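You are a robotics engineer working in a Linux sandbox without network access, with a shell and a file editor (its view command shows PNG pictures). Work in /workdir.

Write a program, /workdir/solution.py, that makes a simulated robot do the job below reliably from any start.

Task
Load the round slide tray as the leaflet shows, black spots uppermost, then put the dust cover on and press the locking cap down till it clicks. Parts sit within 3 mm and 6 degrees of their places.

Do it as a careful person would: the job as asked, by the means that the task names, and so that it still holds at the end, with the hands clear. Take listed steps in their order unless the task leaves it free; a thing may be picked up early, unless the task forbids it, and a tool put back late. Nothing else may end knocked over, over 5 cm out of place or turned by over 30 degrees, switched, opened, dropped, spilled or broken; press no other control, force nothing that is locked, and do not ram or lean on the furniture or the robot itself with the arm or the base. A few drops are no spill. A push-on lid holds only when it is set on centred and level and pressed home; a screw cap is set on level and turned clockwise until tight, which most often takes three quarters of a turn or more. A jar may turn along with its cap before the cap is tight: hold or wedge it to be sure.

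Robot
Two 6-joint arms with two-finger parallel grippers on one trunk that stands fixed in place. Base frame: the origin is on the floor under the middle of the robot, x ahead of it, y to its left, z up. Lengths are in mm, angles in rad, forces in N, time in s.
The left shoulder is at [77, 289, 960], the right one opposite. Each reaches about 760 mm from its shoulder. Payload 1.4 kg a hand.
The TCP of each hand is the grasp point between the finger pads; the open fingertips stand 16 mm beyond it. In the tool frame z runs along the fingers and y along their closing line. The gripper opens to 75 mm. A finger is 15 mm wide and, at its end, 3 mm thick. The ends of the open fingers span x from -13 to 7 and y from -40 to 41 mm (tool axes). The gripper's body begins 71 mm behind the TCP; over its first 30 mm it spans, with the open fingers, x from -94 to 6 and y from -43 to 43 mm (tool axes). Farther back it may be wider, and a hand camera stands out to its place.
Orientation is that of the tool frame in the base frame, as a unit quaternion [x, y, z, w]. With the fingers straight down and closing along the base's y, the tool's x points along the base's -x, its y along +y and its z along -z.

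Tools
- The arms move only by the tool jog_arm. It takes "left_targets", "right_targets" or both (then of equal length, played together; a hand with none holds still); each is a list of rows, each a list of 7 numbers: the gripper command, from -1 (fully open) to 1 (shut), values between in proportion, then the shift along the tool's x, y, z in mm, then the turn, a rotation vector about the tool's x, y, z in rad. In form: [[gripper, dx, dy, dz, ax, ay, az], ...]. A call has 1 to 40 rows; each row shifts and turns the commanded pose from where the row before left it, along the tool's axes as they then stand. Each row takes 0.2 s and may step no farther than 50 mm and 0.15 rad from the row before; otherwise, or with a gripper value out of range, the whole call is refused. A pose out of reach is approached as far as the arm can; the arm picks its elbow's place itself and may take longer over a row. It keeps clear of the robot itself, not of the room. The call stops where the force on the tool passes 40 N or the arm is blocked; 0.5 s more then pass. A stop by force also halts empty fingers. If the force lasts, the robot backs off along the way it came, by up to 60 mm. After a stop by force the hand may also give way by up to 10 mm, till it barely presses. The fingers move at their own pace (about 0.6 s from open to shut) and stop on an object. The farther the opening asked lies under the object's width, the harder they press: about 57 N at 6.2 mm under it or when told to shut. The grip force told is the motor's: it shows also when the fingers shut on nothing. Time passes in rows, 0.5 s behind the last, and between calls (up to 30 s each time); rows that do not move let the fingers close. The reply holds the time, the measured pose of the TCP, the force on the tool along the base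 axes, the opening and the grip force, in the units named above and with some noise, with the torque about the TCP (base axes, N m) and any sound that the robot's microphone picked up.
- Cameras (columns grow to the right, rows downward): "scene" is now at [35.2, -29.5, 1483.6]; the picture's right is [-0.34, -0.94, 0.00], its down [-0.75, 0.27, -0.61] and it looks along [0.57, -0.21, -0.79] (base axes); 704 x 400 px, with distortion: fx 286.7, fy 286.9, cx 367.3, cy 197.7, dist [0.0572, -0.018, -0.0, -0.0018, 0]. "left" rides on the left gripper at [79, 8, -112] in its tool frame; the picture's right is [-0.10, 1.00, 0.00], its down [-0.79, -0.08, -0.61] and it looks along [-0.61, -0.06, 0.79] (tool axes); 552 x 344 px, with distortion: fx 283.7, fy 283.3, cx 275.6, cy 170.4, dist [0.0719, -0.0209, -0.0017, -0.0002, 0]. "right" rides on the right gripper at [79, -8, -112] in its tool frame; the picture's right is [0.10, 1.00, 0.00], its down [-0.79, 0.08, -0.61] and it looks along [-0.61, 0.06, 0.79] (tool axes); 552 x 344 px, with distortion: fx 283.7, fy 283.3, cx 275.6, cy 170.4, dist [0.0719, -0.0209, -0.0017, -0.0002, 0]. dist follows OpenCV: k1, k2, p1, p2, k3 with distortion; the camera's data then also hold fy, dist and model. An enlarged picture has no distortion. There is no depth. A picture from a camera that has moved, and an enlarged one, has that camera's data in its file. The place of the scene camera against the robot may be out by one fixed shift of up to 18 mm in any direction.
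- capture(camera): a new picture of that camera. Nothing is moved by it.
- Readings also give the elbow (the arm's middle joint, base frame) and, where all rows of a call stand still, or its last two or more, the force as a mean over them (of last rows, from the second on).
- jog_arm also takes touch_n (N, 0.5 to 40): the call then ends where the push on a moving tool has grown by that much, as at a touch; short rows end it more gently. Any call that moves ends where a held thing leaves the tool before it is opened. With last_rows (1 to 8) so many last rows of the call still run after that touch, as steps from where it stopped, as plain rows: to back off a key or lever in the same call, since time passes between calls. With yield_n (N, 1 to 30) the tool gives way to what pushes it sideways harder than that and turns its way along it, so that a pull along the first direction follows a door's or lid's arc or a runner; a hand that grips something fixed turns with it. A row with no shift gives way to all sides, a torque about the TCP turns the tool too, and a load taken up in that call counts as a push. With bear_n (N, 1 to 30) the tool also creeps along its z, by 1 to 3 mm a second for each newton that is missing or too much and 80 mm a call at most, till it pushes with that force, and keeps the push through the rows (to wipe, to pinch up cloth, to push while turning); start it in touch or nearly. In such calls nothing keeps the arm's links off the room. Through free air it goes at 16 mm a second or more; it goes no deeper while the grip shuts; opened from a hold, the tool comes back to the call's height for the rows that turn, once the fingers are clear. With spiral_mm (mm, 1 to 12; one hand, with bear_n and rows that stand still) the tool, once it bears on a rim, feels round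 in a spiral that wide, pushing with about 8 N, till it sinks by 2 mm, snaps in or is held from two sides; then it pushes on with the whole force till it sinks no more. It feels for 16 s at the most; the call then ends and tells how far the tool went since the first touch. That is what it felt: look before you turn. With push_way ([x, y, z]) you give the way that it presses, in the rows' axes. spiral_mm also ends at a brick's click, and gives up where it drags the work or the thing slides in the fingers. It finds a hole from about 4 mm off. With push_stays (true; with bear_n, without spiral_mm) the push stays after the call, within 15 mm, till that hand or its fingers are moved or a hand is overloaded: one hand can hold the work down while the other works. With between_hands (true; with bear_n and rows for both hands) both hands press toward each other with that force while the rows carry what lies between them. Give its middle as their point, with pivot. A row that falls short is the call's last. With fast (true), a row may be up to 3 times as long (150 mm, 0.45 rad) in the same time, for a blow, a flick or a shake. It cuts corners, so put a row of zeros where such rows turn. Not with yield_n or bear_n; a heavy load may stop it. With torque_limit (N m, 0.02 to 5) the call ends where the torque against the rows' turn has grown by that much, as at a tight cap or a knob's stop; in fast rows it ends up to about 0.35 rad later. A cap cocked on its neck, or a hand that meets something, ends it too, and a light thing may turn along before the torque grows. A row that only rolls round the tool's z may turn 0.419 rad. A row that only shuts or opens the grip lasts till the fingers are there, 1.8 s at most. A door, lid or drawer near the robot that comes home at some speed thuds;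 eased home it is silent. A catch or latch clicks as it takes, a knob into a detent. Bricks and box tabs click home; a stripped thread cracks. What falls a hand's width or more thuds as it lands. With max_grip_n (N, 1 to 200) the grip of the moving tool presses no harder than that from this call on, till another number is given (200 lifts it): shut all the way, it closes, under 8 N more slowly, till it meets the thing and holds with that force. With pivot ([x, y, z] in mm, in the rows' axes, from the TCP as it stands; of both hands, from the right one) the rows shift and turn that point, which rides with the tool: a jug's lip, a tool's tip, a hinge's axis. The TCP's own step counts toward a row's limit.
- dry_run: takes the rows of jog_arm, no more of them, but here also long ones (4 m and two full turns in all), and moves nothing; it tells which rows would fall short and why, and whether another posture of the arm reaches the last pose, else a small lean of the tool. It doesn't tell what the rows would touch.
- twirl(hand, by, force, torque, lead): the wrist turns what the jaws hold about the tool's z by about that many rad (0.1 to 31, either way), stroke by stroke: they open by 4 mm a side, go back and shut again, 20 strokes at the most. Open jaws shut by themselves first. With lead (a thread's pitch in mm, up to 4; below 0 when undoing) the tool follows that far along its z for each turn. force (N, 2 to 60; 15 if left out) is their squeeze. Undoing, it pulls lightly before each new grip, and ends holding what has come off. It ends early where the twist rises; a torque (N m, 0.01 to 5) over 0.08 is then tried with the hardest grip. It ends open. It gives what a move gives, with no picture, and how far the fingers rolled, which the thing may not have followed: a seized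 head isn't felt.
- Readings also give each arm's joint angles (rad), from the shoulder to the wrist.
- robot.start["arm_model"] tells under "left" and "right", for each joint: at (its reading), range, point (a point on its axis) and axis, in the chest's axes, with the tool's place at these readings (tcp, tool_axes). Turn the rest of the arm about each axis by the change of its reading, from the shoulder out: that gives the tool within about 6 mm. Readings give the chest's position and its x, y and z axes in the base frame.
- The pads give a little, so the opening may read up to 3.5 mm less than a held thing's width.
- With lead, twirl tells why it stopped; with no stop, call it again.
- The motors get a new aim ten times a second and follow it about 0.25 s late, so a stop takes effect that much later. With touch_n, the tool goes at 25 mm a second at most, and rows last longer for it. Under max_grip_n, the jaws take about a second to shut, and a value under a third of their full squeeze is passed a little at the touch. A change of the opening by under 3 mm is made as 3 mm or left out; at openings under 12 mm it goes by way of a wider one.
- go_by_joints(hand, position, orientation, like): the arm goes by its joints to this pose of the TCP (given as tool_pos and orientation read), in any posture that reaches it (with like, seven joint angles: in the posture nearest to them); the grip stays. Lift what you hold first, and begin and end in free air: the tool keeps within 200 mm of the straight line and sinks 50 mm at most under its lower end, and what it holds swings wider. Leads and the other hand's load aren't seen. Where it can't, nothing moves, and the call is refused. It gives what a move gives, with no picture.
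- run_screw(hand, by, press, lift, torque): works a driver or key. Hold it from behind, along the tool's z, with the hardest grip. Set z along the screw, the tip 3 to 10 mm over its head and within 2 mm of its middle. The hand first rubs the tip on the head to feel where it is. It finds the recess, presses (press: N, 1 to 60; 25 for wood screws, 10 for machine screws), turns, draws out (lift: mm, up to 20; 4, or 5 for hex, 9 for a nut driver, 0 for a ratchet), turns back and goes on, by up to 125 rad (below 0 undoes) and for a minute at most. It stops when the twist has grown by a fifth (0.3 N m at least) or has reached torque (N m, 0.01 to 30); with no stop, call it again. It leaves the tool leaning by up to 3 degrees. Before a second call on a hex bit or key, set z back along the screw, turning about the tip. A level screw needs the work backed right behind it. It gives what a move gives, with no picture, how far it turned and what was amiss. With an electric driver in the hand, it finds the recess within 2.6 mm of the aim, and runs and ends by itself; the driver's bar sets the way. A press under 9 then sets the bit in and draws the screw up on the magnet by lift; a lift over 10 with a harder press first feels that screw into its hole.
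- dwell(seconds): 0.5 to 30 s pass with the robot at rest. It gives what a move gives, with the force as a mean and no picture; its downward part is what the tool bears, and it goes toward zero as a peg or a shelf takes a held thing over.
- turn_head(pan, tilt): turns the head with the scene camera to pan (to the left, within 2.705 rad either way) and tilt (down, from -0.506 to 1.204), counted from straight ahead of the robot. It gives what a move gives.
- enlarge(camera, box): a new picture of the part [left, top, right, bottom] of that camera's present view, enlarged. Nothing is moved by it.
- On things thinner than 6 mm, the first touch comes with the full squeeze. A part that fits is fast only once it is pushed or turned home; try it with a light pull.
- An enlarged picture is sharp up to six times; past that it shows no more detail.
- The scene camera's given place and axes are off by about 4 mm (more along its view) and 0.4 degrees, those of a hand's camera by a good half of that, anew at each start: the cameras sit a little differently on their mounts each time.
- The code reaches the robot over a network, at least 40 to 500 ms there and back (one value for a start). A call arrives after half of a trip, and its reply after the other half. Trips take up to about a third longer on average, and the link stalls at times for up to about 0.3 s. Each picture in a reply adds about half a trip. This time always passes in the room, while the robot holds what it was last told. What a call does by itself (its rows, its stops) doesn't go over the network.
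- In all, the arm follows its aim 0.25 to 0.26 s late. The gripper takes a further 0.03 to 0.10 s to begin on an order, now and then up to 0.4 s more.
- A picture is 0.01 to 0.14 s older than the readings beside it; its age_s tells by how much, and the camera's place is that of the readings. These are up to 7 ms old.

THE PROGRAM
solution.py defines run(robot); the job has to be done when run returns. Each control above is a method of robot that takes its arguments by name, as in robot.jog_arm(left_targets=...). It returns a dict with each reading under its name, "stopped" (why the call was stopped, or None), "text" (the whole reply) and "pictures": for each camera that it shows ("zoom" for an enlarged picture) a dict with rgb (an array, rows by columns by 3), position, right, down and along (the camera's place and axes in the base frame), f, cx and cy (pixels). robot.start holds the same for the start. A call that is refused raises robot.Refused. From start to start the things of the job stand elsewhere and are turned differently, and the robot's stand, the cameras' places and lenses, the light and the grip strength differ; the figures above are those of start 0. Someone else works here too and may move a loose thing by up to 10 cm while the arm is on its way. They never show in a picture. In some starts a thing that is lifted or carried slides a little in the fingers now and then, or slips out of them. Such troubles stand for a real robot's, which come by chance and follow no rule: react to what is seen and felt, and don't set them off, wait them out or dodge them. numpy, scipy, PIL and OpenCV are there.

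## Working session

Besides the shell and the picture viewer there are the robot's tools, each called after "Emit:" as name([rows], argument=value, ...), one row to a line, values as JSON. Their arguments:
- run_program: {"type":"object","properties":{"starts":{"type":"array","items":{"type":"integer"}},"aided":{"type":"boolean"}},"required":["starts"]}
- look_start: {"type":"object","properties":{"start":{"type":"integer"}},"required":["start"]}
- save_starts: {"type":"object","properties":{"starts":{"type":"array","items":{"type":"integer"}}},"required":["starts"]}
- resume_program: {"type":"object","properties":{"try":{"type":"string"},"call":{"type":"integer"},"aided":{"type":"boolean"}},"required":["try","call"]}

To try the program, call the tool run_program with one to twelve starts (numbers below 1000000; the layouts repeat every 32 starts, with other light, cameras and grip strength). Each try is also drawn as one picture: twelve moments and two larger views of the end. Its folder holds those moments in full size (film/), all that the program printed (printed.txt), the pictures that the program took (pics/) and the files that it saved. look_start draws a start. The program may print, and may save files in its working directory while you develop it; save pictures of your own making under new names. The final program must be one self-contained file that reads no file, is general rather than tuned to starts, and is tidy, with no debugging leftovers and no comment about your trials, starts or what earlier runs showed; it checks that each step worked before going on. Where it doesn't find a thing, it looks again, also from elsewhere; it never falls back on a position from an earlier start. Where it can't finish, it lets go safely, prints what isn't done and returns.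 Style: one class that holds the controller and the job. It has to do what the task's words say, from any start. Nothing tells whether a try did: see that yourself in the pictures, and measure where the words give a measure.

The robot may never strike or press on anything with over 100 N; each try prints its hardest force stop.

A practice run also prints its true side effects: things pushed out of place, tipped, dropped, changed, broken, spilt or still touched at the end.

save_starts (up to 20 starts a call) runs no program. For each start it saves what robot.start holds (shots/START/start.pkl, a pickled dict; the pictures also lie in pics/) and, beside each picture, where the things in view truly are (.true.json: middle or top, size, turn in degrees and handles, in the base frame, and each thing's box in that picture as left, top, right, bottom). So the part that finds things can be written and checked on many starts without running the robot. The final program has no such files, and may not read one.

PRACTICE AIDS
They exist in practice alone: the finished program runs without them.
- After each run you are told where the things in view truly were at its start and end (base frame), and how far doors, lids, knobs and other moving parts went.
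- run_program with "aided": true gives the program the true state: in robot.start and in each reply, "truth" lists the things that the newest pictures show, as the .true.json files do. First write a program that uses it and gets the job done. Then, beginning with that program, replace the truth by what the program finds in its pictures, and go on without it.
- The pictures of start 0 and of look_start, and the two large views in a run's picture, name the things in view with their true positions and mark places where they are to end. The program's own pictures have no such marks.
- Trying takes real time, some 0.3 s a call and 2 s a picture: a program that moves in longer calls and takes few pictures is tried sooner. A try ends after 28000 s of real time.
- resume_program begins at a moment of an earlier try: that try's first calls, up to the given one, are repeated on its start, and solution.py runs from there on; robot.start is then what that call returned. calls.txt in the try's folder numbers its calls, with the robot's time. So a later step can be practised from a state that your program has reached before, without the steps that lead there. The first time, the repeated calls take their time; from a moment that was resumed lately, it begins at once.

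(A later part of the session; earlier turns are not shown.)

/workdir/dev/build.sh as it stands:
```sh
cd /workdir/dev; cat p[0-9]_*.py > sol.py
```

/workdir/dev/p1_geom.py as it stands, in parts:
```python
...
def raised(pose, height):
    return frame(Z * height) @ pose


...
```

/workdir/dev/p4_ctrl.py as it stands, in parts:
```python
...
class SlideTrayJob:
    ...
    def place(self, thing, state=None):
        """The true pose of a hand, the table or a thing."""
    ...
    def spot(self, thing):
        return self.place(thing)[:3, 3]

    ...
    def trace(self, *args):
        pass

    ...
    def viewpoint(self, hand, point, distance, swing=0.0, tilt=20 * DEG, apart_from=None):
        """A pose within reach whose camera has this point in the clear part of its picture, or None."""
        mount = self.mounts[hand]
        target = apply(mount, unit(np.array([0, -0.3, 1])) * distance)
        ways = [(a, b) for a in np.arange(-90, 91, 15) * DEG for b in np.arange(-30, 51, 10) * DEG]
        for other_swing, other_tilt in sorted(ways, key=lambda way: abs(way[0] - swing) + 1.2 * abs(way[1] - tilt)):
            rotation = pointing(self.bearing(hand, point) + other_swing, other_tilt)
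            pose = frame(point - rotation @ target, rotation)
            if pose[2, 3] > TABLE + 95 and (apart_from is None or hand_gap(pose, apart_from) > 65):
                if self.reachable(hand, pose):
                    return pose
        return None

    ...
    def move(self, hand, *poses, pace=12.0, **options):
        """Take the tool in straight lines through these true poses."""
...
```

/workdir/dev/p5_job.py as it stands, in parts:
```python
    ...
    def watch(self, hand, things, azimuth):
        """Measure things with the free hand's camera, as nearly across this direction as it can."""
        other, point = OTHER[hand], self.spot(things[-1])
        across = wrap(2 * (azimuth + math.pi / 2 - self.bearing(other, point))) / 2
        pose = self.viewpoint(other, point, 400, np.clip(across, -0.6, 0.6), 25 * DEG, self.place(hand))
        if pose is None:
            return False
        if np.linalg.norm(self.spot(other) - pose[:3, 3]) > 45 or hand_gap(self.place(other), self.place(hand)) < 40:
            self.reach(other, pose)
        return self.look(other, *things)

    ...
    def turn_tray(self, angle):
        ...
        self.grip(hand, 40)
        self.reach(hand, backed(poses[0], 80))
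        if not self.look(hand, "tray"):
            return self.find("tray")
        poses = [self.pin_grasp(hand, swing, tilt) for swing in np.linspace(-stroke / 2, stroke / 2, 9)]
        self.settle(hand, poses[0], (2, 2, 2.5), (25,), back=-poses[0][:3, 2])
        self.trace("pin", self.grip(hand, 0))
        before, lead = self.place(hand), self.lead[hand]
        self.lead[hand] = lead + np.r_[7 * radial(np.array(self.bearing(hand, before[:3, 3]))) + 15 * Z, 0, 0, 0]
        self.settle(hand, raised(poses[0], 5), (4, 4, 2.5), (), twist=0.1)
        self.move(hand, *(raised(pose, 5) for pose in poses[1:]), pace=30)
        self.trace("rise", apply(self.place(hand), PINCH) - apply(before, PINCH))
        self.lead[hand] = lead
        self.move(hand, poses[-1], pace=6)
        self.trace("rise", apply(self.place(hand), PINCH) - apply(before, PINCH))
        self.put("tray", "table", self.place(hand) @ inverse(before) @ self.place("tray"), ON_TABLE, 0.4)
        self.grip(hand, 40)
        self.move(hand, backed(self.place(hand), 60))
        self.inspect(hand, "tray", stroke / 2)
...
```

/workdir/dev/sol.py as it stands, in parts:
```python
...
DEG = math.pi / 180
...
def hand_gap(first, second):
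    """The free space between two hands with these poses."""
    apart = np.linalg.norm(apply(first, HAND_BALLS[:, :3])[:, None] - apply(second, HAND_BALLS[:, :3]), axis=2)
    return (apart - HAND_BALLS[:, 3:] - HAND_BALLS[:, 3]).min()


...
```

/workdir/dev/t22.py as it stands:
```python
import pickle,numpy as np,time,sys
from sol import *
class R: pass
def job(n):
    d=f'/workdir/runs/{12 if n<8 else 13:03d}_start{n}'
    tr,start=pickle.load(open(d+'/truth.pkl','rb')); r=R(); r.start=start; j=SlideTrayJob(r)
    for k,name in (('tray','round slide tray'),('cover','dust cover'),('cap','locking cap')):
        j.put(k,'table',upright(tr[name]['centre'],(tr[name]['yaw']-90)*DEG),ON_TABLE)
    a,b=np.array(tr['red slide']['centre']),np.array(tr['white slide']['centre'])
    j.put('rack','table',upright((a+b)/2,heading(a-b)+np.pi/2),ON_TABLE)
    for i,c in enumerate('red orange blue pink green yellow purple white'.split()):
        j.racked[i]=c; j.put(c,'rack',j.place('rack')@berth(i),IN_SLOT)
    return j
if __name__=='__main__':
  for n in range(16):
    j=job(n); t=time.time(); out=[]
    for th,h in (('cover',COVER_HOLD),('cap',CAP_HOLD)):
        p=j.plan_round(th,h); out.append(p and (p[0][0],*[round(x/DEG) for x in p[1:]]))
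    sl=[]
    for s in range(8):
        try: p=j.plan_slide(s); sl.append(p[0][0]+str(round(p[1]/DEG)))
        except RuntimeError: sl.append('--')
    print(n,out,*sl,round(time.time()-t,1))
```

View /workdir/start0/pics/000_scene.png

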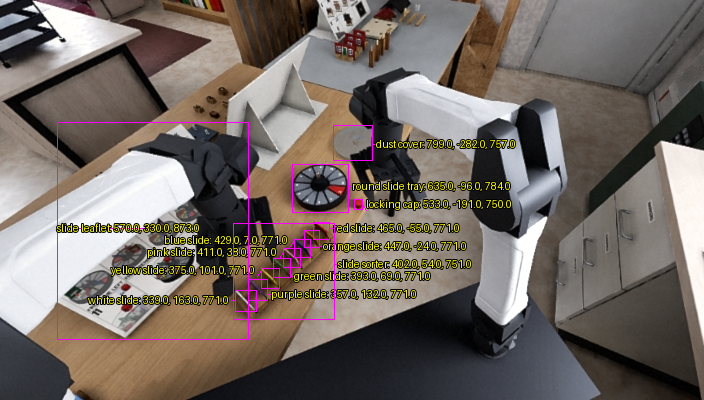

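```bash
cd /workdir; ls; ls runs | tail -30; ls runs/023_start2; cat runs/023_start2/trace.txt | cut -c1-170 | sed -n 1,140p
```

```text
dev
pics
runs
shots
solution.py
start0
011_start5
012_start0
012_start1
012_start2
012_start3
012_start4
012_start5
012_start6
012_start7
013_start10
013_start11
013_start12
013_start13
013_start14
013_start15
013_start8
013_start9
014_start5
015_start5
016_start5
017_start5
018_start5
019_start5
020_start5
021_start5
022_start5
023_start12
023_start13
023_start2
023_start8
calls.txt
film
film.png
log.pkl
pics
printed.txt
snap_113_slot3.pkl
snap_139_slot4.pkl
snap_165_slot5.pkl
snap_215_slot6.pkl
snap_240_slot7.pkl
snap_264_cover.pkl
snap_28_slot0.pkl
snap_297_cap.pkl
snap_51_slot1.pkl
snap_75_slot2.pkl
solution.py
trace.txt
[0] t=0.0 find tray
#1 scene tray n=132 share=0.33 [ 5.4 -0.1 -5.1] [-0.1 -0.1 -4.6]
#1 scene tray n=355 share=0.89 [ 5.9 -1.2 -6.3] [-0.2  0.   4.1]
[5] t=9.3 steps 4
[5] t=9.3 find rack
#3 scene rack n=223 share=0.95 [ 2.6  1.8 -1.4] [ 0.  -0.1 -1.3]
[8] t=11.4 find cover
#5 scene cover n=92 share=0.97 [-1.3  7.   0.5] [-0.   0.1 -0.1]
[11] t=13.6 find cap
#7 scene cap n=40 share=0.98 [-0.7 -2.5 -0.2] [-0. -0.  0.]
#8 left tray n=314 share=0.89 [-9.8 16.  10.1] [-3.2  3.3 -1.6]
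#9 left tray n=317 share=0.92 [ 1.2 -1.2  1.7] [0.1 0.2 0.1]
#10 left tray n=272 share=0.89 [-0.1 -2.3 -1.4] [-0.3  0.1  0.2]
#11 right tray n=312 share=0.91 [11.7  7.4  1.2] [-0.1 -1.1  1.3]
#12 right tray n=303 share=0.89 [-2.3  1.1 -0.2] [-0.   0.1 -0.2]
#13 right tray n=285 share=0.94 [-0.8  0.4  1.3] [-0.1  0.  -0.1]
[28] t=55.6 MARK slot0
[28] t=55.6 plan blue left 25.0 0.0
#14 left rack n=186 share=0.97 [-0.8  1.2 -0.4] [ 0.6  0.2 -0.2]
#14 left blue n=35 share=1.00 [-0.7 -0.5 -0.1] [-0.1 -0.  -0.2]
    settle 22 [ 2.1 -0.9 -0.1] [-0.1  0.1  0.1]
    settle 8 [-1.2 -0.4 -0.6] [-0.1  0.  -0.2]
    settle 0 [ 1.5  0.6 -0.1] [-0.2 -0.2 -0.2]
[35] t=66.6 pinched 2.0
[36] t=69.0 lifted 2.0
#15 left tray n=285 share=0.88 [-1.   0.4  1.5] [0.  0.1 0.1]
#15 left blue n=25 share=1.00 [0.  0.2 0.6] [0.  1.  0.1]
    settle 12 [ 0.5 -0.3 -2.2] [ 0.2  0.2 -0.4]
    settle 0 [ 0.8 -0.5 -0.1] [ 0.  -0.  -0.2]
#16 right tray n=269 share=0.90 [ 2.7 -0.8 -0.9] [0.1 0.1 0.1]
#16 right blue n=56 share=0.97 [ 0.1  0.  -0.9] [ 0.1 -0.  -0. ]
#17 left tray n=211 share=0.89 [0.4 0.7 0.4] [ 0.  -0.1  0. ]
#17 left blue n=24 share=0.96 [-0.1 -0.1 -0.1] [-0.  -0.1 -0. ]
    settle 5 [ 0.  -0.9  1.1] [ 0.1  0.  -0.2]
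    settle 0 [0.8 0.1 0.6] [ 0.1 -0.2  0.2]
[46] t=84.7 entered [ 0.2 -0.7 -0.4]
    settle 0 [-0.3  0.2 -0.4] [ 0.1 -0.1  0.3]
#18 left tray n=172 share=0.86 [-0.4 -1.4  1.4] [0.  0.1 0.2]
#18 left blue n=25 share=0.96 [-0.6  0.1 -0.2] [-0.4 -0.1  0.2]
#19 right tray n=270 share=0.90 [-0.1 -0.1  0. ] [ 0.1  0.1 -0. ]
#19 right blue n=28 share=0.85 [ 0.9  0.  -0.6] [-0.1 -0.3  0.1]
[51] t=88.9 seated blue [ 0.3  0.  -0.7] [-0.2 -0.1  0.1]
[51] t=88.9 MARK slot1
[51] t=88.9 plan yellow left 25.0 0.0
#20 left rack n=187 share=0.93 [-2.4  2.3 -3.3] [ 0.5  0.1 -0.2]
#20 left yellow n=35 share=1.00 [ 0.2 -0.1 -0. ] [ 0.5  0.2 -0.1]
    settle 22 [-0.8  1.  -3.2] [-0.1  0.3 -0.3]
    settle 8 [ 1.5  0.7 -0.3] [0.  0.  0.2]
    settle 0 [ 1.1 -0.3  0.8] [ 0.  -0.2  0.3]
[59] t=105.1 pinched 2.0
[60] t=107.5 lifted 2.0
#21 left tray n=245 share=0.82 [-0.2  1.2 -0.3] [ 0.1 -0.1 -0.1]
#21 left yellow n=24 share=1.00 [-0.3  0.2  0.1] [0.1 0.  0.1]
    settle 12 [ 1.8  0.1 -1.4] [ 0.3 -0.  -0.1]
    settle 0 [ 0.2 -0.9 -0. ] [ 0.3 -0.1 -0.1]
#22 right tray n=237 share=0.92 [-0.4 -1.3  1. ] [-0.1 -0.  -0.1]
#22 right yellow n=54 share=0.95 [-0.9  0.3  0.5] [0.  0.9 0.1]
#23 left tray n=184 share=0.90 [ 0.   1.4 -0.2] [ 0.1  0.  -0.2]
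#23 left yellow n=24 share=1.00 [ 0.  0. -0.] [ 0.1 -1.2  0. ]
    settle 5 [ 1.1 -1.6  1.3] [ 0.2 -0.3 -0.2]
    settle 0 [0.1 0.2 0.5] [ 0.2 -0.2 -0.2]
[70] t=123.5 entered [ 0.8 -1.   2.2]
    settle 0 [-0.4  1.5 -1.3] [-0.  -0.1  0.1]
#24 left tray n=151 share=0.86 [-0.2 -1.2  0.8] [ 0.1  0.1 -0.1]
#24 left yellow n=17 share=0.74 [-0.1 -0.  -0. ] [-0.3  0.   0.1]
#25 right tray n=258 share=0.95 [-0.1  0.1  0.1] [ 0. -0. -0.]
#25 right yellow n=29 share=0.97 [ 0.8  0.  -0.4] [-0.  0. -0.]
[75] t=127.8 seated yellow [ 0.7 -0.  -0.3] [-0.1  0.   0. ]
[75] t=127.8 MARK slot2
[75] t=127.8 plan red left 25.0 100.61
[75] t=127.8 turn right 97.4 25.0
#26 right tray n=210 share=0.91 [-2.   1.2  0.2] [-0.1 -0.  -0.1]
    settle 25 [ 0.9 -2.3 -3.4] [ 0.3  0.3 -0.1]
    settle 0 [ 1.6 -1.4 -1. ] [ 0. -0.  0.]
[82] t=143.5 pin 11.6
    settle 0 [-0.5 -1.   1.4] [-1.5 -0.9  0.7]
[84] t=148.9 rise [ 5.3 -4.   1.9]
[85] t=150.7 rise [ 3.9 -5.4  0. ]
#27 right tray n=225 share=0.87 [ 0.1  2.3 -0.7] [-0.  -0.1 -0.9]
[89] t=155.6 plan red left 25.0 0.0
#28 left rack n=124 share=0.95 [ 1.1 -0.3  0.5] [0.3 0.1 0.2]
#28 left red n=33 share=0.97 [-0.3 -0.4 -0.1] [-0.3  0.1 -0.1]
    settle 22 [ 3.4 -1.2 -0.3] [ 0.3 -0.2  0.1]
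    settle 8 [ 0.7 -0.8  0.4] [ 0.3 -0.2 -0.1]
    settle 0 [0.9 0.4 0.8] [-0.2 -0.3 -0.2]
[97] t=172.6 pinched 2.0
[98] t=175.0 lifted 2.0
#29 left tray n=220 share=0.86 [-2.3 -1.4  1.7] [ 0.1 -0.1  0.3]
#29 left red n=24 share=1.00 [0.3 0.2 0.4] [0.  0.2 0. ]
    settle 12 [ 2.5  1.1 -1.7] [-0.3  0.1 -0.4]
    settle 0 [1.3 0.4 0. ] [ 0.   0.2 -0.3]
#30 right tray n=199 share=0.87 [ 0.7 -2.2 -0.7] [-0.1 -0.1  0.3]
#30 right red n=57 share=0.97 [-0.   0.1 -1.5] [0.1 0.5 0.1]
#31 left tray n=158 share=0.91 [ 0.1 -0.8 -0.1] [-0.  -0.1  0. ]
#31 left red n=24 share=1.00 [ 0.3  0.1 -0.2] [ 0.1 -1.3  0. ]
    settle 5 [ 2.1 -0.5  2.5] [ 0.5 -0.1 -0.2]
    settle 0 [-0.7  0.2 -1.7] [-0.1  0.1  0.1]
[108] t=190.9 entered [ 0.8 -0.2  0.3]
    settle 0 [-0.4  0.4 -1.3] [-0.  -0.2  0.1]
#32 left tray n=132 share=0.90 [2.  0.6 1.4] [ 0.2 -0.1 -0.2]
#32 left red n=31 share=1.00 [ 0.1  0.  -0.1] [ 0.2  0.3 -0.1]
#33 right tray n=216 share=0.88 [-0.3  0.1 -0.2] [-0.  0.  0.]
#33 right red n=26 share=0.84 [ 0.3  0.  -0.3] [-0.  -0.2  0. ]
[113] t=195.3 seated red [ 0.2 -0.  -0.3] [ 0.1 -0.1 -0. ]
[113] t=195.3 MARK slot3
[113] t=195.3 plan white left 25.0 0.0
#34 left rack n=134 share=0.92 [-2.4  1.4 -5.2] [ 0.3  0.2 -0.4]
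    surprise 0 26
    surprise 0.3 23
    surprise 1 23
    surprise 3 23
    surprise 0 23
#34 left white n=35 share=1.00 [-0.4  0.1 -0.1] [0.3 0.  0.1]
    settle 22 [ 1.9 -0.1 -3.5] [-0.   0.2 -0.2]
    settle 8 [ 0.1  0.1 -2.4] [-0.   0.2  0.1]
    settle 0 [-0.2  0.7  0. ] [-0.2 -0.1 -0. ]
[121] t=212.6 pinched 2.0
[122] t=215.0 lifted 2.0
#35 left tray n=190 share=0.84 [0.4 0.5 1.2] [ 0.1 -0.  -0. ]
#35 left white n=24 share=1.00 [0.  0.1 0.3] [0.1 0.2 0.1]
    settle 12 [ 1.1  0.4 -1.2] [ 0.1  0.3 -0.3]
    settle 0 [1.8 0.3 1.4] [-0.  -0.5  0. ]
#36 right tray n=196 share=0.88 [ 0.  -1.3 -0.6] [-0.2 -0.   0.1]
#36 right white n=57 share=0.97 [ 0.1 -0.  -1. ] [0.2 0.7 0. ]
#37 left tray n=138 share=0.88 [ 0.2 -0.   0. ] [ 0.  -0.1  0. ]
#37 left white n=24 share=1.00 [ 0.1  0.  -0.1] [ 0.1 -1.4  0. ]
    settle 5 [ 1.4 -0.4  3.2] [ 0.2 -0.5 -0. ]
    settle 0 [ 0.2 -0.1 -1.2] [ 0.1 -0.2 -0.2]
[132] t=232.2 entered [-0.2  0.1  3. ]
    settle 0 [ 0.3  0.1 -3.2] [ 0.1  0.1 -0.1]
    settle 0 [-0.1  0.2 -1.6] [ 0.1  0.1 -0.1]
    settle 0 [-0.1  0.2 -0.8] [0.  0.  0.1]
#38 left tray n=116 share=0.89 [-1.3  0.9  0.8] [ 0.2 -0.   0.1]
#38 left white n=26 share=1.00 [ 0.  -0.2  0.1] [-0.3 -0.  -0.1]
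#39 right tray n=217 share=0.90 [-0.   0.2  0. ] [-0.  -0.   0.1]
#39 right white n=33 share=1.00 [ 0.2 -0.  -0.4] [-0.   0.2  0. ]
[139] t=238.4 seated white [ 0.3 -0.1 -0.2] [-0.1  0.1 -0. ]
[139] t=238.4 MARK slot4
[139] t=238.4 plan green left 25.0 0.0
#40 left rack n=189 share=0.94 [ 1.2 -0.3 -2.2] [0.4 0.2 0.2]
```

```bash
cd /workdir/dev; python3 - <<'E'
import re
s=open('p4_ctrl.py').read()
s=s.replace("hand_gap(pose, apart_from) > 65","hand_gap(pose, apart_from) > 110")
open('p4_ctrl.py','w').write(s)
s=open('p5_job.py').read()
s=s.replace("""        pose = self.viewpoint(other, point, 400, np.clip(across, -0.6, 0.6), 25 * DEG, self.place(hand))
        if pose is None:
            return False
        if np.linalg.norm(self.spot(other) - pose[:3, 3]) > 45 or hand_gap(self.place(other), self.place(hand)) < 40:
""","""        for distance in (400, 470, 540):
            pose = self.viewpoint(other, point, distance, np.clip(across, -0.6, 0.6), 25 * DEG, self.place(hand))
            if pose is not None:
                break
        else:
            self.trace("no watcher")
            return False
        if np.linalg.norm(self.spot(other) - pose[:3, 3]) > 45 or hand_gap(self.place(other), self.place(hand)) < 85:
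""")
s=s.replace("""        self.lead[hand] = lead
        self.move(hand, poses[-1], pace=6)
""","""        self.move(hand, raised(poses[-1], -4), pace=6)
        self.lead[hand] = lead
        self.move(hand, poses[-1])
""")
open('p5_job.py','w').write(s)
E
sh build.sh; cat ../solution.py; python3 t22.py
```

```text
import sys; sys.path.insert(0,'/workdir/dev')
from wrap import *
def go(j):
    j.survey()
    for slot in range(8): j.load(slot)
    j.fit_cover(); j.lock_cap()
def run(robot): dev(robot,go)
0 [None, ('r', 40, 0, 0)] r25 r25 r25 r25 r25 r25 r25 r25 7.7
1 [None, ('r', 25, 0, 0)] r25 r25 r25 -- r25 r25 -- r25 4.8
2 [('r', 20, 0, 0), ('r', 20, 0, 0)] l25 l25 l25 l25 l25 l25 l25 l25 2.2
3 [('r', 15, 0, 0), ('r', 15, 0, 0)] l25 l25 l25 l25 l25 l25 l25 l25 2.3
4 [('r', 15, 0, 0), ('r', 15, 0, 0)] l30 l30 l30 l30 l30 l30 l30 l30 2.3
5 [('r', 15, 0, 0), ('r', 25, 0, 0)] l25 l25 l25 l25 l30 l25 l25 l25 2.5
6 [None, ('r', 35, 0, 0)] r30 r30 r30 r35 r30 r30 r30 r30 7.5
7 [('r', 15, 0, 0), ('r', 15, -30, 0)] r35 l30 r30 l40 l30 r30 l30 r35 3.1
8 [('r', 15, 0, 0), ('r', 35, 0, 0)] r35 l30 r30 l30 r40 r30 l30 r35 4.2
9 [('r', 15, 0, 0), ('r', 15, 0, 0)] l45 l45 l45 l45 l45 l45 l45 l45 3.0
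10 [('r', 15, 0, 0), ('r', 20, 0, 0)] l25 l25 l25 l25 l25 l25 l25 l25 2.4
11 [('r', 15, 0, 0), ('r', 20, 0, 0)] l35 l35 l35 l35 l35 l35 l45 l35 2.5
12 [('r', 15, 0, 0), ('r', 15, 0, 0)] r50 l30 r45 l30 l30 r45 l30 l30 2.2
13 [('r', 15, 0, 0), ('r', 15, 0, 0)] l25 l25 r30 l25 l25 r30 l25 l25 2.4
14 [('r', 15, 0, 0), ('r', 15, 0, 0)] l25 l25 l25 l25 l25 l25 l25 l25 2.0
15 [('r', 5, 60, 0), ('r', 15, 60, 0)] l30 l35 l30 l55 l30 l30 l45 l30 2.1
```

Emit:
run_program(starts=[3,4,7,9,10,11,14,15])

```text
start 3: the program ran to its end; ended at 592 s after 364 calls; force stops 0; side effects: none; picture: runs/024_start3/film.png
truly, at the start (base frame, mm): round slide tray middle [466.0, -107.0, 784.0], turned 4.0 degrees; blue slide middle [512.0, 143.0, 771.0], turned -89.0 degrees; yellow slide middle [510.0, 251.0, 771.0], turned -89.0 degrees; red slide middle [514.0, 71.0, 771.0], turned -89.0 degrees; white slide middle [508.0, 323.0, 771.0], turned -89.0 degrees; green slide middle [511.0, 215.0, 771.0], turned -89.0 degrees; orange slide middle [513.0, 107.0, 771.0], turned -89.0 degrees; purple slide middle [509.0, 287.0, 771.0], turned -89.0 degrees; pink slide middle [512.0, 179.0, 771.0], turned -89.0 degrees; dust cover middle [447.0, -388.0, 757.0], turned 17.0 degrees; locking cap middle [320.0, -184.0, 750.0], turned -154.0 degrees; black divider middle [395.0, 630.0, 756.0], turned -90.0 degrees; front cover middle [485.0, 630.0, 756.0], turned -90.0 degrees; ribbed board middle [485.0, 715.0, 747.0], turned -90.0 degrees; yellow ticket pad middle [398.0, 800.0, 758.0], turned -90.0 degrees; blue ticket pad middle [572.0, 630.0, 758.0], turned -90.0 degrees
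truly, at the end (base frame, mm): round slide tray middle [463.0, -119.0, 784.0], turned 73.0 degrees; blue slide middle [517.0, -136.0, 771.0], turned 73.0 degrees; yellow slide middle [502.0, -161.0, 771.0], turned 43.0 degrees; red slide middle [475.0, -174.0, 771.0], turned 13.0 degrees; white slide middle [446.0, -173.0, 771.0], turned -17.0 degrees; green slide middle [421.0, -158.0, 771.0], turned -47.0 degrees; orange slide middle [407.0, -131.0, 771.0], turned -77.0 degrees; purple slide middle [409.0, -102.0, 771.0], turned -107.0 degrees; pink slide middle [424.0, -77.0, 771.0], turned -137.0 degrees; dust cover middle [444.0, -389.0, 757.0], turned 14.0 degrees; locking cap middle [463.0, -119.0, 827.0], turned -153.0 degrees; black divider middle [395.0, 630.0, 756.0], turned -90.0 degrees; front cover middle [485.0, 630.0, 756.0], turned -90.0 degrees

start 4: the program ran to its end; ended at 591 s after 311 calls; force stops 0; side effects: none; picture: runs/024_start4/film.png
truly, at the start (base frame, mm): round slide tray middle [496.0, -119.0, 784.0], turned -171.0 degrees; blue slide middle [506.0, 112.0, 771.0], turned -112.0 degrees; yellow slide middle [546.0, 212.0, 771.0], turned -112.0 degrees; red slide middle [480.0, 45.0, 771.0], turned -112.0 degrees; white slide middle [573.0, 279.0, 771.0], turned -112.0 degrees; green slide middle [533.0, 179.0, 771.0], turned -112.0 degrees; orange slide middle [493.0, 78.0, 771.0], turned -112.0 degrees; purple slide middle [560.0, 245.0, 771.0], turned -112.0 degrees; pink slide middle [520.0, 145.0, 771.0], turned -112.0 degrees; dust cover middle [521.0, -457.0, 757.0], turned -158.0 degrees; locking cap middle [573.0, -272.0, 750.0], turned 41.0 degrees; black divider middle [445.0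, 630.0, 756.0], turned -90.0 degrees; front cover middle [535.0, 630.0, 756.0], turned -90.0 degrees; ribbed board middle [535.0, 715.0, 747.0], turned -90.0 degrees; yellow ticket pad middle [448.0, 800.0, 758.0], turned -90.0 degrees
truly, at the end (base frame, mm): round slide tray middle [499.0, -141.0, 784.0], turned 65.0 degrees; blue slide middle [550.0, -165.0, 771.0], turned 65.0 degrees; yellow slide middle [532.0, -188.0, 771.0], turned 35.0 degrees; red slide middle [504.0, -197.0, 771.0], turned 5.0 degrees; white slide middle [476.0, -192.0, 771.0], turned -25.0 degrees; green slide middle [453.0, -173.0, 771.0], turned -55.0 degrees; orange slide middle [443.0, -146.0, 771.0], turned -84.0 degrees; purple slide middle [447.0, -116.0, 771.0], turned -115.0 degrees; pink slide middle [467.0, -95.0, 771.0], turned -145.0 degrees; dust cover middle [436.0, -410.0, 757.0], turned -158.0 degrees; locking cap middle [573.0, -272.0, 750.0], turned 41.0 degrees; type leaflet middle [786.0, -325.0, 873.0], turned 90.0 degrees; black divider middle [445.0, 630.0, 756.0], turned -90.0 degrees
turn super().fit_cover()
                            ~~~~~~~~~~~~~~~~~^^
  File "/workdir/dev/sol.py", line 1305, in fit_cover
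    assert self.pick_round(hand, "cover", COVER_HOLD, 2 * KNOB_R, first, tilt)
           ~~~~~~~~~~~~~~~^^^^^^^^^^^^^^^^^^^^^^^^^^^^^^^^^^^^^^^^^^^^^^^^^^^^
AssertionError

start 7: the program ran to its end; ended at 585 s after 353 calls; force stops 0; side effects: none; picture: runs/024_start7/film.png
truly, at the start (base frame, mm): round slide tray middle [483.0, -157.0, 784.0], turned -84.0 degrees; blue slide middle [490.0, 111.0, 771.0], turned -65.0 degrees; yellow slide middle [444.0, 208.0, 771.0], turned -65.0 degrees; red slide middle [520.0, 45.0, 771.0], turned -65.0 degrees; white slide middle [414.0, 274.0, 771.0], turned -65.0 degrees; green slide middle [459.0, 176.0, 771.0], turned -65.0 degrees; orange slide middle [505.0, 78.0, 771.0], turned -65.0 degrees; purple slide middle [429.0, 241.0, 771.0], turned -65.0 degrees; pink slide middle [475.0, 143.0, 771.0], turned -65.0 degrees; dust cover middle [459.0, -449.0, 757.0], turned 71.0 degrees; locking cap middle [304.0, -270.0, 750.0], turned 82.0 degrees; black divider middle [395.0, 580.0, 756.0], turned -90.0 degrees; front cover middle [485.0, 580.0, 756.0], turned -90.0 degrees; ribbed board middle [485.0, 665.0, 747.0], turned -90.0 degrees; yellow ticket pad middle [398.0, 750.0, 758.0], turned -90.0 degrees; slide sorter middle [467.0, 160.0, 751.0], turned -65.0 degrees
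truly, at the end (base frame, mm): round slide tray middle [481.0, -175.0, 784.0], turned 153.0 degrees; blue slide middle [507.0, -124.0, 771.0], turned 153.0 degrees; yellow slide middle [529.0, -144.0, 771.0], turned 123.0 degrees; red slide middle [537.0, -173.0, 771.0], turned 93.0 degrees; white slide middle [532.0, -202.0, 771.0], turned 63.0 degrees; green slide middle [512.0, -224.0, 771.0], turned 33.0 degrees; orange slide middle [484.0, -232.0, 771.0], turned 3.0 degrees; purple slide middle [454.0, -226.0, 771.0], turned -27.0 degrees; pink slide middle [433.0, -206.0, 771.0], turned -57.0 degrees; dust cover middle [480.0, -175.0, 799.0], turned 108.0 degrees; locking cap middle [481.0, -175.0, 827.0], turned 92.0 degrees; black divider middle [395.0, 580.0, 756.0], turned -90.0 degrees; front cover middle [485.0, 580.0, 756.0], turned -90.0 degrees

start 9: the program ran to its end; ended at 740 s after 364 calls; force stops 0; side effects: none; picture: runs/024_start9/film.png
truly, at the start (base frame, mm): round slide tray middle [553.0, -170.0, 784.0], turned -100.0 degrees; blue slide middle [513.0, 117.0, 771.0], turned -110.0 degrees; yellow slide middle [550.0, 218.0, 771.0], turned -110.0 degrees; red slide middle [487.0, 50.0, 771.0], turned -110.0 degrees; white slide middle [575.0, 286.0, 771.0], turned -110.0 degrees; green slide middle [538.0, 185.0, 771.0], turned -110.0 degrees; orange slide middle [500.0, 83.0, 771.0], turned -110.0 degrees; purple slide middle [563.0, 252.0, 771.0], turned -110.0 degrees; pink slide middle [525.0, 151.0, 771.0], turned -110.0 degrees; dust cover middle [525.0, -546.0, 757.0], turned -24.0 degrees; locking cap middle [419.0, -319.0, 750.0], turned -9.0 degrees; black divider middle [445.0, 580.0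, 756.0], turned -90.0 degrees; front cover middle [535.0, 580.0, 756.0], turned -90.0 degrees; yellow ticket pad middle [448.0, 750.0, 758.0], turned -90.0 degrees; slide sorter middle [531.0, 168.0, 751.0], turned -110.0 degrees; ribbed board middle [535.0, 665.0, 747.0], turned -90.0 degrees
truly, at the end (base frame, mm): round slide tray middle [553.0, -182.0, 784.0], turned 92.0 degrees; blue slide middle [609.0, -180.0, 771.0], turned 92.0 degrees; yellow slide middle [603.0, -208.0, 771.0], turned 62.0 degrees; red slide middle [583.0, -230.0, 771.0], turned 32.0 degrees; white slide middle [555.0, -239.0, 771.0], turned 2.0 degrees; green slide middle [526.0, -232.0, 771.0], turned -28.0 degrees; orange slide middle [505.0, -213.0, 771.0], turned -58.0 degrees; purple slide middle [496.0, -185.0, 771.0], turned -88.0 degrees; pink slide middle [502.0, -156.0, 771.0], turned -118.0 degrees; dust cover middle [553.0, -182.0, 799.0], turned 19.0 degrees; locking cap middle [553.0, -182.0, 827.0], turned 7.0 degrees; black divider middle [445.0, 580.0, 756.0], turned -90.0 degrees

start 10: the program ran to its end; ended at 598 s after 361 calls; force stops 0; side effects: none; picture: runs/024_start10/film.png
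truly, at the start (base frame, mm): round slide tray middle [441.0, -117.0, 784.0], turned 76.0 degrees; blue slide middle [504.0, 182.0, 771.0], turned -83.0 degrees; yellow slide middle [490.0, 289.0, 771.0], turned -83.0 degrees; red slide middle [513.0, 111.0, 771.0], turned -83.0 degrees; white slide middle [481.0, 361.0, 771.0], turned -83.0 degrees; green slide middle [495.0, 253.0, 771.0], turned -83.0 degrees; orange slide middle [509.0, 146.0, 771.0], turned -83.0 degrees; purple slide middle [486.0, 325.0, 771.0], turned -83.0 degrees; pink slide middle [499.0, 218.0, 771.0], turned -83.0 degrees; dust cover middle [411.0, -366.0, 757.0], turned -104.0 degrees; locking cap middle [590.0, -184.0, 750.0], turned 153.0 degrees; black divider middle [395.0, 680.0, 756.0], turned -90.0 degrees; front cover middle [485.0, 680.0, 756.0], turned -90.0 degrees
truly, at the end (base frame, mm): round slide tray middle [421.0, -120.0, 784.0], turned 70.0 degrees; blue slide middle [474.0, -140.0, 771.0], turned 70.0 degrees; yellow slide middle [456.0, -164.0, 771.0], turned 40.0 degrees; red slide middle [430.0, -176.0, 771.0], turned 9.0 degrees; white slide middle [401.0, -173.0, 771.0], turned -20.0 degrees; green slide middle [377.0, -157.0, 771.0], turned -50.0 degrees; orange slide middle [365.0, -129.0, 771.0], turned -81.0 degrees; purple slide middle [368.0, -101.0, 771.0], turned -111.0 degrees; pink slide middle [385.0, -77.0, 771.0], turned -141.0 degrees; dust cover middle [421.0, -120.0, 799.0], turned -68.0 degrees; locking cap middle [421.0, -120.0, 827.0], turned 167.0 degrees; black divider middle [395.0, 680.0, 756.0], turned -90.0 degrees

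start 11: the program ran to its end; ended at 191 s after 105 calls; force stops 0; side effects: none; picture: runs/024_start11/film.png
truly, at the start (base frame, mm): round slide tray middle [547.0, -133.0, 784.0], turned 90.0 degrees; blue slide middle [571.0, 175.0, 771.0], turned -91.0 degrees; yellow slide middle [573.0, 283.0, 771.0], turned -91.0 degrees; red slide middle [570.0, 103.0, 771.0], turned -91.0 degrees; white slide middle [575.0, 355.0, 771.0], turned -91.0 degrees; green slide middle [573.0, 247.0, 771.0], turned -91.0 degrees; orange slide middle [571.0, 139.0, 771.0], turned -91.0 degrees; purple slide middle [574.0, 319.0, 771.0], turned -91.0 degrees; pink slide middle [572.0, 211.0, 771.0], turned -91.0 degrees; dust cover middle [532.0, -352.0, 757.0], turned -90.0 degrees; locking cap middle [396.0, -307.0, 750.0], turned -176.0 degrees; black divider middle [445.0, 630.0, 756.0], turned -90.0 degrees; front cover middle [535.0, 630.0, 756.0], turned -90.0 degrees; yellow ticket pad middle [448.0, 800.0, 758.0], turned -90.0 degrees; ribbed board middle [535.0, 715.0, 747.0], turned -90.0 degrees
truly, at the end (base frame, mm): round slide tray middle [579.0, -101.0, 784.0], turned -125.0 degrees; blue slide middle [571.0, 175.0, 771.0], turned -91.0 degrees; yellow slide middle [573.0, 283.0, 771.0], turned -91.0 degrees; red slide middle [570.0, 103.0, 771.0], turned -91.0 degrees; white slide middle [575.0, 355.0, 771.0], turned -91.0 degrees; green slide middle [573.0, 247.0, 771.0], turned -91.0 degrees; orange slide middle [571.0, 139.0, 771.0], turned -91.0 degrees; purple slide middle [574.0, 319.0, 771.0], turned -91.0 degrees; pink slide middle [572.0, 211.0, 771.0], turned -91.0 degrees; dust cover middle [532.0, -352.0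, 757.0], turned -90.0 degrees; locking cap middle [396.0, -307.0, 750.0], turned -176.0 degrees; black divider middle [445.0, 630.0, 756.0], turned -90.0 degrees
ev/wrap.py", line 49, in load
    s.mark(f'slot{slot}'); return super().load(slot)
                                  ~~~~~~~~~~~~^^^^^^
  File "/workdir/dev/sol.py", line 1242, in load
    raise RuntimeError(f"the {colour} slide could not be loaded")
RuntimeError: the blue slide could not be loaded

start 14: the program ran to its end; ended at 604 s after 347 calls; force stops 0; side effects: none; picture: runs/024_start14/film.png
truly, at the start (base frame, mm): round slide tray middle [471.0, -101.0, 784.0], turned 129.0 degrees; blue slide middle [475.0, 227.0, 771.0], turned -119.0 degrees; yellow slide middle [527.0, 322.0, 771.0], turned -119.0 degrees; red slide middle [440.0, 164.0, 771.0], turned -119.0 degrees; white slide middle [562.0, 385.0, 771.0], turned -119.0 degrees; green slide middle [509.0, 290.0, 771.0], turned -119.0 degrees; orange slide middle [457.0, 196.0, 771.0], turned -119.0 degrees; purple slide middle [544.0, 353.0, 771.0], turned -119.0 degrees; pink slide middle [492.0, 259.0, 771.0], turned -119.0 degrees; dust cover middle [484.0, -376.0, 757.0], turned 50.0 degrees; locking cap middle [316.0, -305.0, 750.0], turned 169.0 degrees; black divider middle [395.0, 680.0, 756.0], turned -90.0 degrees; front cover middle [485.0, 680.0, 756.0], turned -90.0 degrees; slide sorter middle [501.0, 275.0, 751.0], turned -119.0 degrees; ribbed board middle [485.0, 765.0, 747.0], turned -90.0 degrees; yellow ticket pad middle [398.0, 850.0, 758.0], turned -90.0 degrees
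truly, at the end (base frame, mm): round slide tray middle [464.0, -108.0, 784.0], turned 45.0 degrees; blue slide middle [505.0, -148.0, 771.0], turned 45.0 degrees; yellow slide middle [479.0, -162.0, 771.0], turned 15.0 degrees; red slide middle [449.0, -162.0, 771.0], turned -15.0 degrees; white slide middle [424.0, -147.0, 771.0], turned -45.0 degrees; green slide middle [409.0, -123.0, 771.0], turned -75.0 degrees; orange slide middle [409.0, -93.0, 771.0], turned -105.0 degrees; purple slide middle [424.0, -68.0, 771.0], turned -135.0 degrees; pink slide middle [449.0, -53.0, 771.0], turned -165.0 degrees; dust cover middle [465.0, -108.0, 799.0], turned 86.0 degrees; locking cap middle [464.0, -108.0, 827.0], turned -164.0 degrees; black divider middle [395.0, 680.0, 756.0], turned -90.0 degrees

start 15: the program ran to its end; ended at 167 s after 105 calls; force stops 0; side effects: none; picture: runs/024_start15/film.png
truly, at the start (base frame, mm): round slide tray middle [430.0, -194.0, 784.0], turned -112.0 degrees; blue slide middle [519.0, 61.0, 771.0], turned -153.0 degrees; yellow slide middle [615.0, 111.0, 771.0], turned -153.0 degrees; red slide middle [455.0, 28.0, 771.0], turned -153.0 degrees; white slide middle [678.0, 144.0, 771.0], turned -153.0 degrees; green slide middle [583.0, 95.0, 771.0], turned -153.0 degrees; orange slide middle [487.0, 45.0, 771.0], turned -153.0 degrees; purple slide middle [646.0, 128.0, 771.0], turned -153.0 degrees; pink slide middle [551.0, 78.0, 771.0], turned -153.0 degrees; dust cover middle [184.0, -435.0, 757.0], turned -61.0 degrees; locking cap middle [249.0, -286.0, 750.0], turned 90.0 degrees; type leaflet middle [468.0, -503.0, 873.0], turned 45.0 degrees; slide sorter middle [567.0,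 86.0, 751.0], turned -153.0 degrees
truly, at the end (base frame, mm): round slide tray middle [430.0, -194.0, 784.0], turned -112.0 degrees; blue slide middle [377.0, -173.0, 771.0], turned -112.0 degrees; yellow slide middle [395.0, -150.0, 771.0], turned -142.0 degrees; red slide middle [422.0, -138.0, 771.0], turned -172.0 degrees; white slide middle [678.0, 144.0, 771.0], turned -153.0 degrees; green slide middle [582.0, 94.0, 771.0], turned -153.0 degrees; orange slide middle [487.0, 45.0, 771.0], turned -153.0 degrees; purple slide middle [646.0, 128.0, 771.0], turned -153.0 degrees; pink slide middle [550.0, 78.0, 771.0], turned -153.0 degrees; dust cover middle [184.0, -435.0, 757.0], turned -61.0 degrees; locking cap middle [249.0, -286.0, 750.0], turned 90.0 degrees; slide sorter middle [566.0, 86.0, 751.0], turned -152.0 degrees; slide leaflet middle [813.0, -76.0, 873.0], turned -126.0 degrees; type leaflet middle [468.0, -503.0, 873.0], turned 45.0 degrees
, line 1236, in load
    hand, tilt, angle = self.plan_slide(slot)
                        ~~~~~~~~~~~~~~~^^^^^^
  File "/workdir/dev/sol.py", line 1166, in plan_slide
    raise RuntimeError(f"no arm can take the {colour} slide to the tray")
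RuntimeError: no arm can take the white slide to the tray
```

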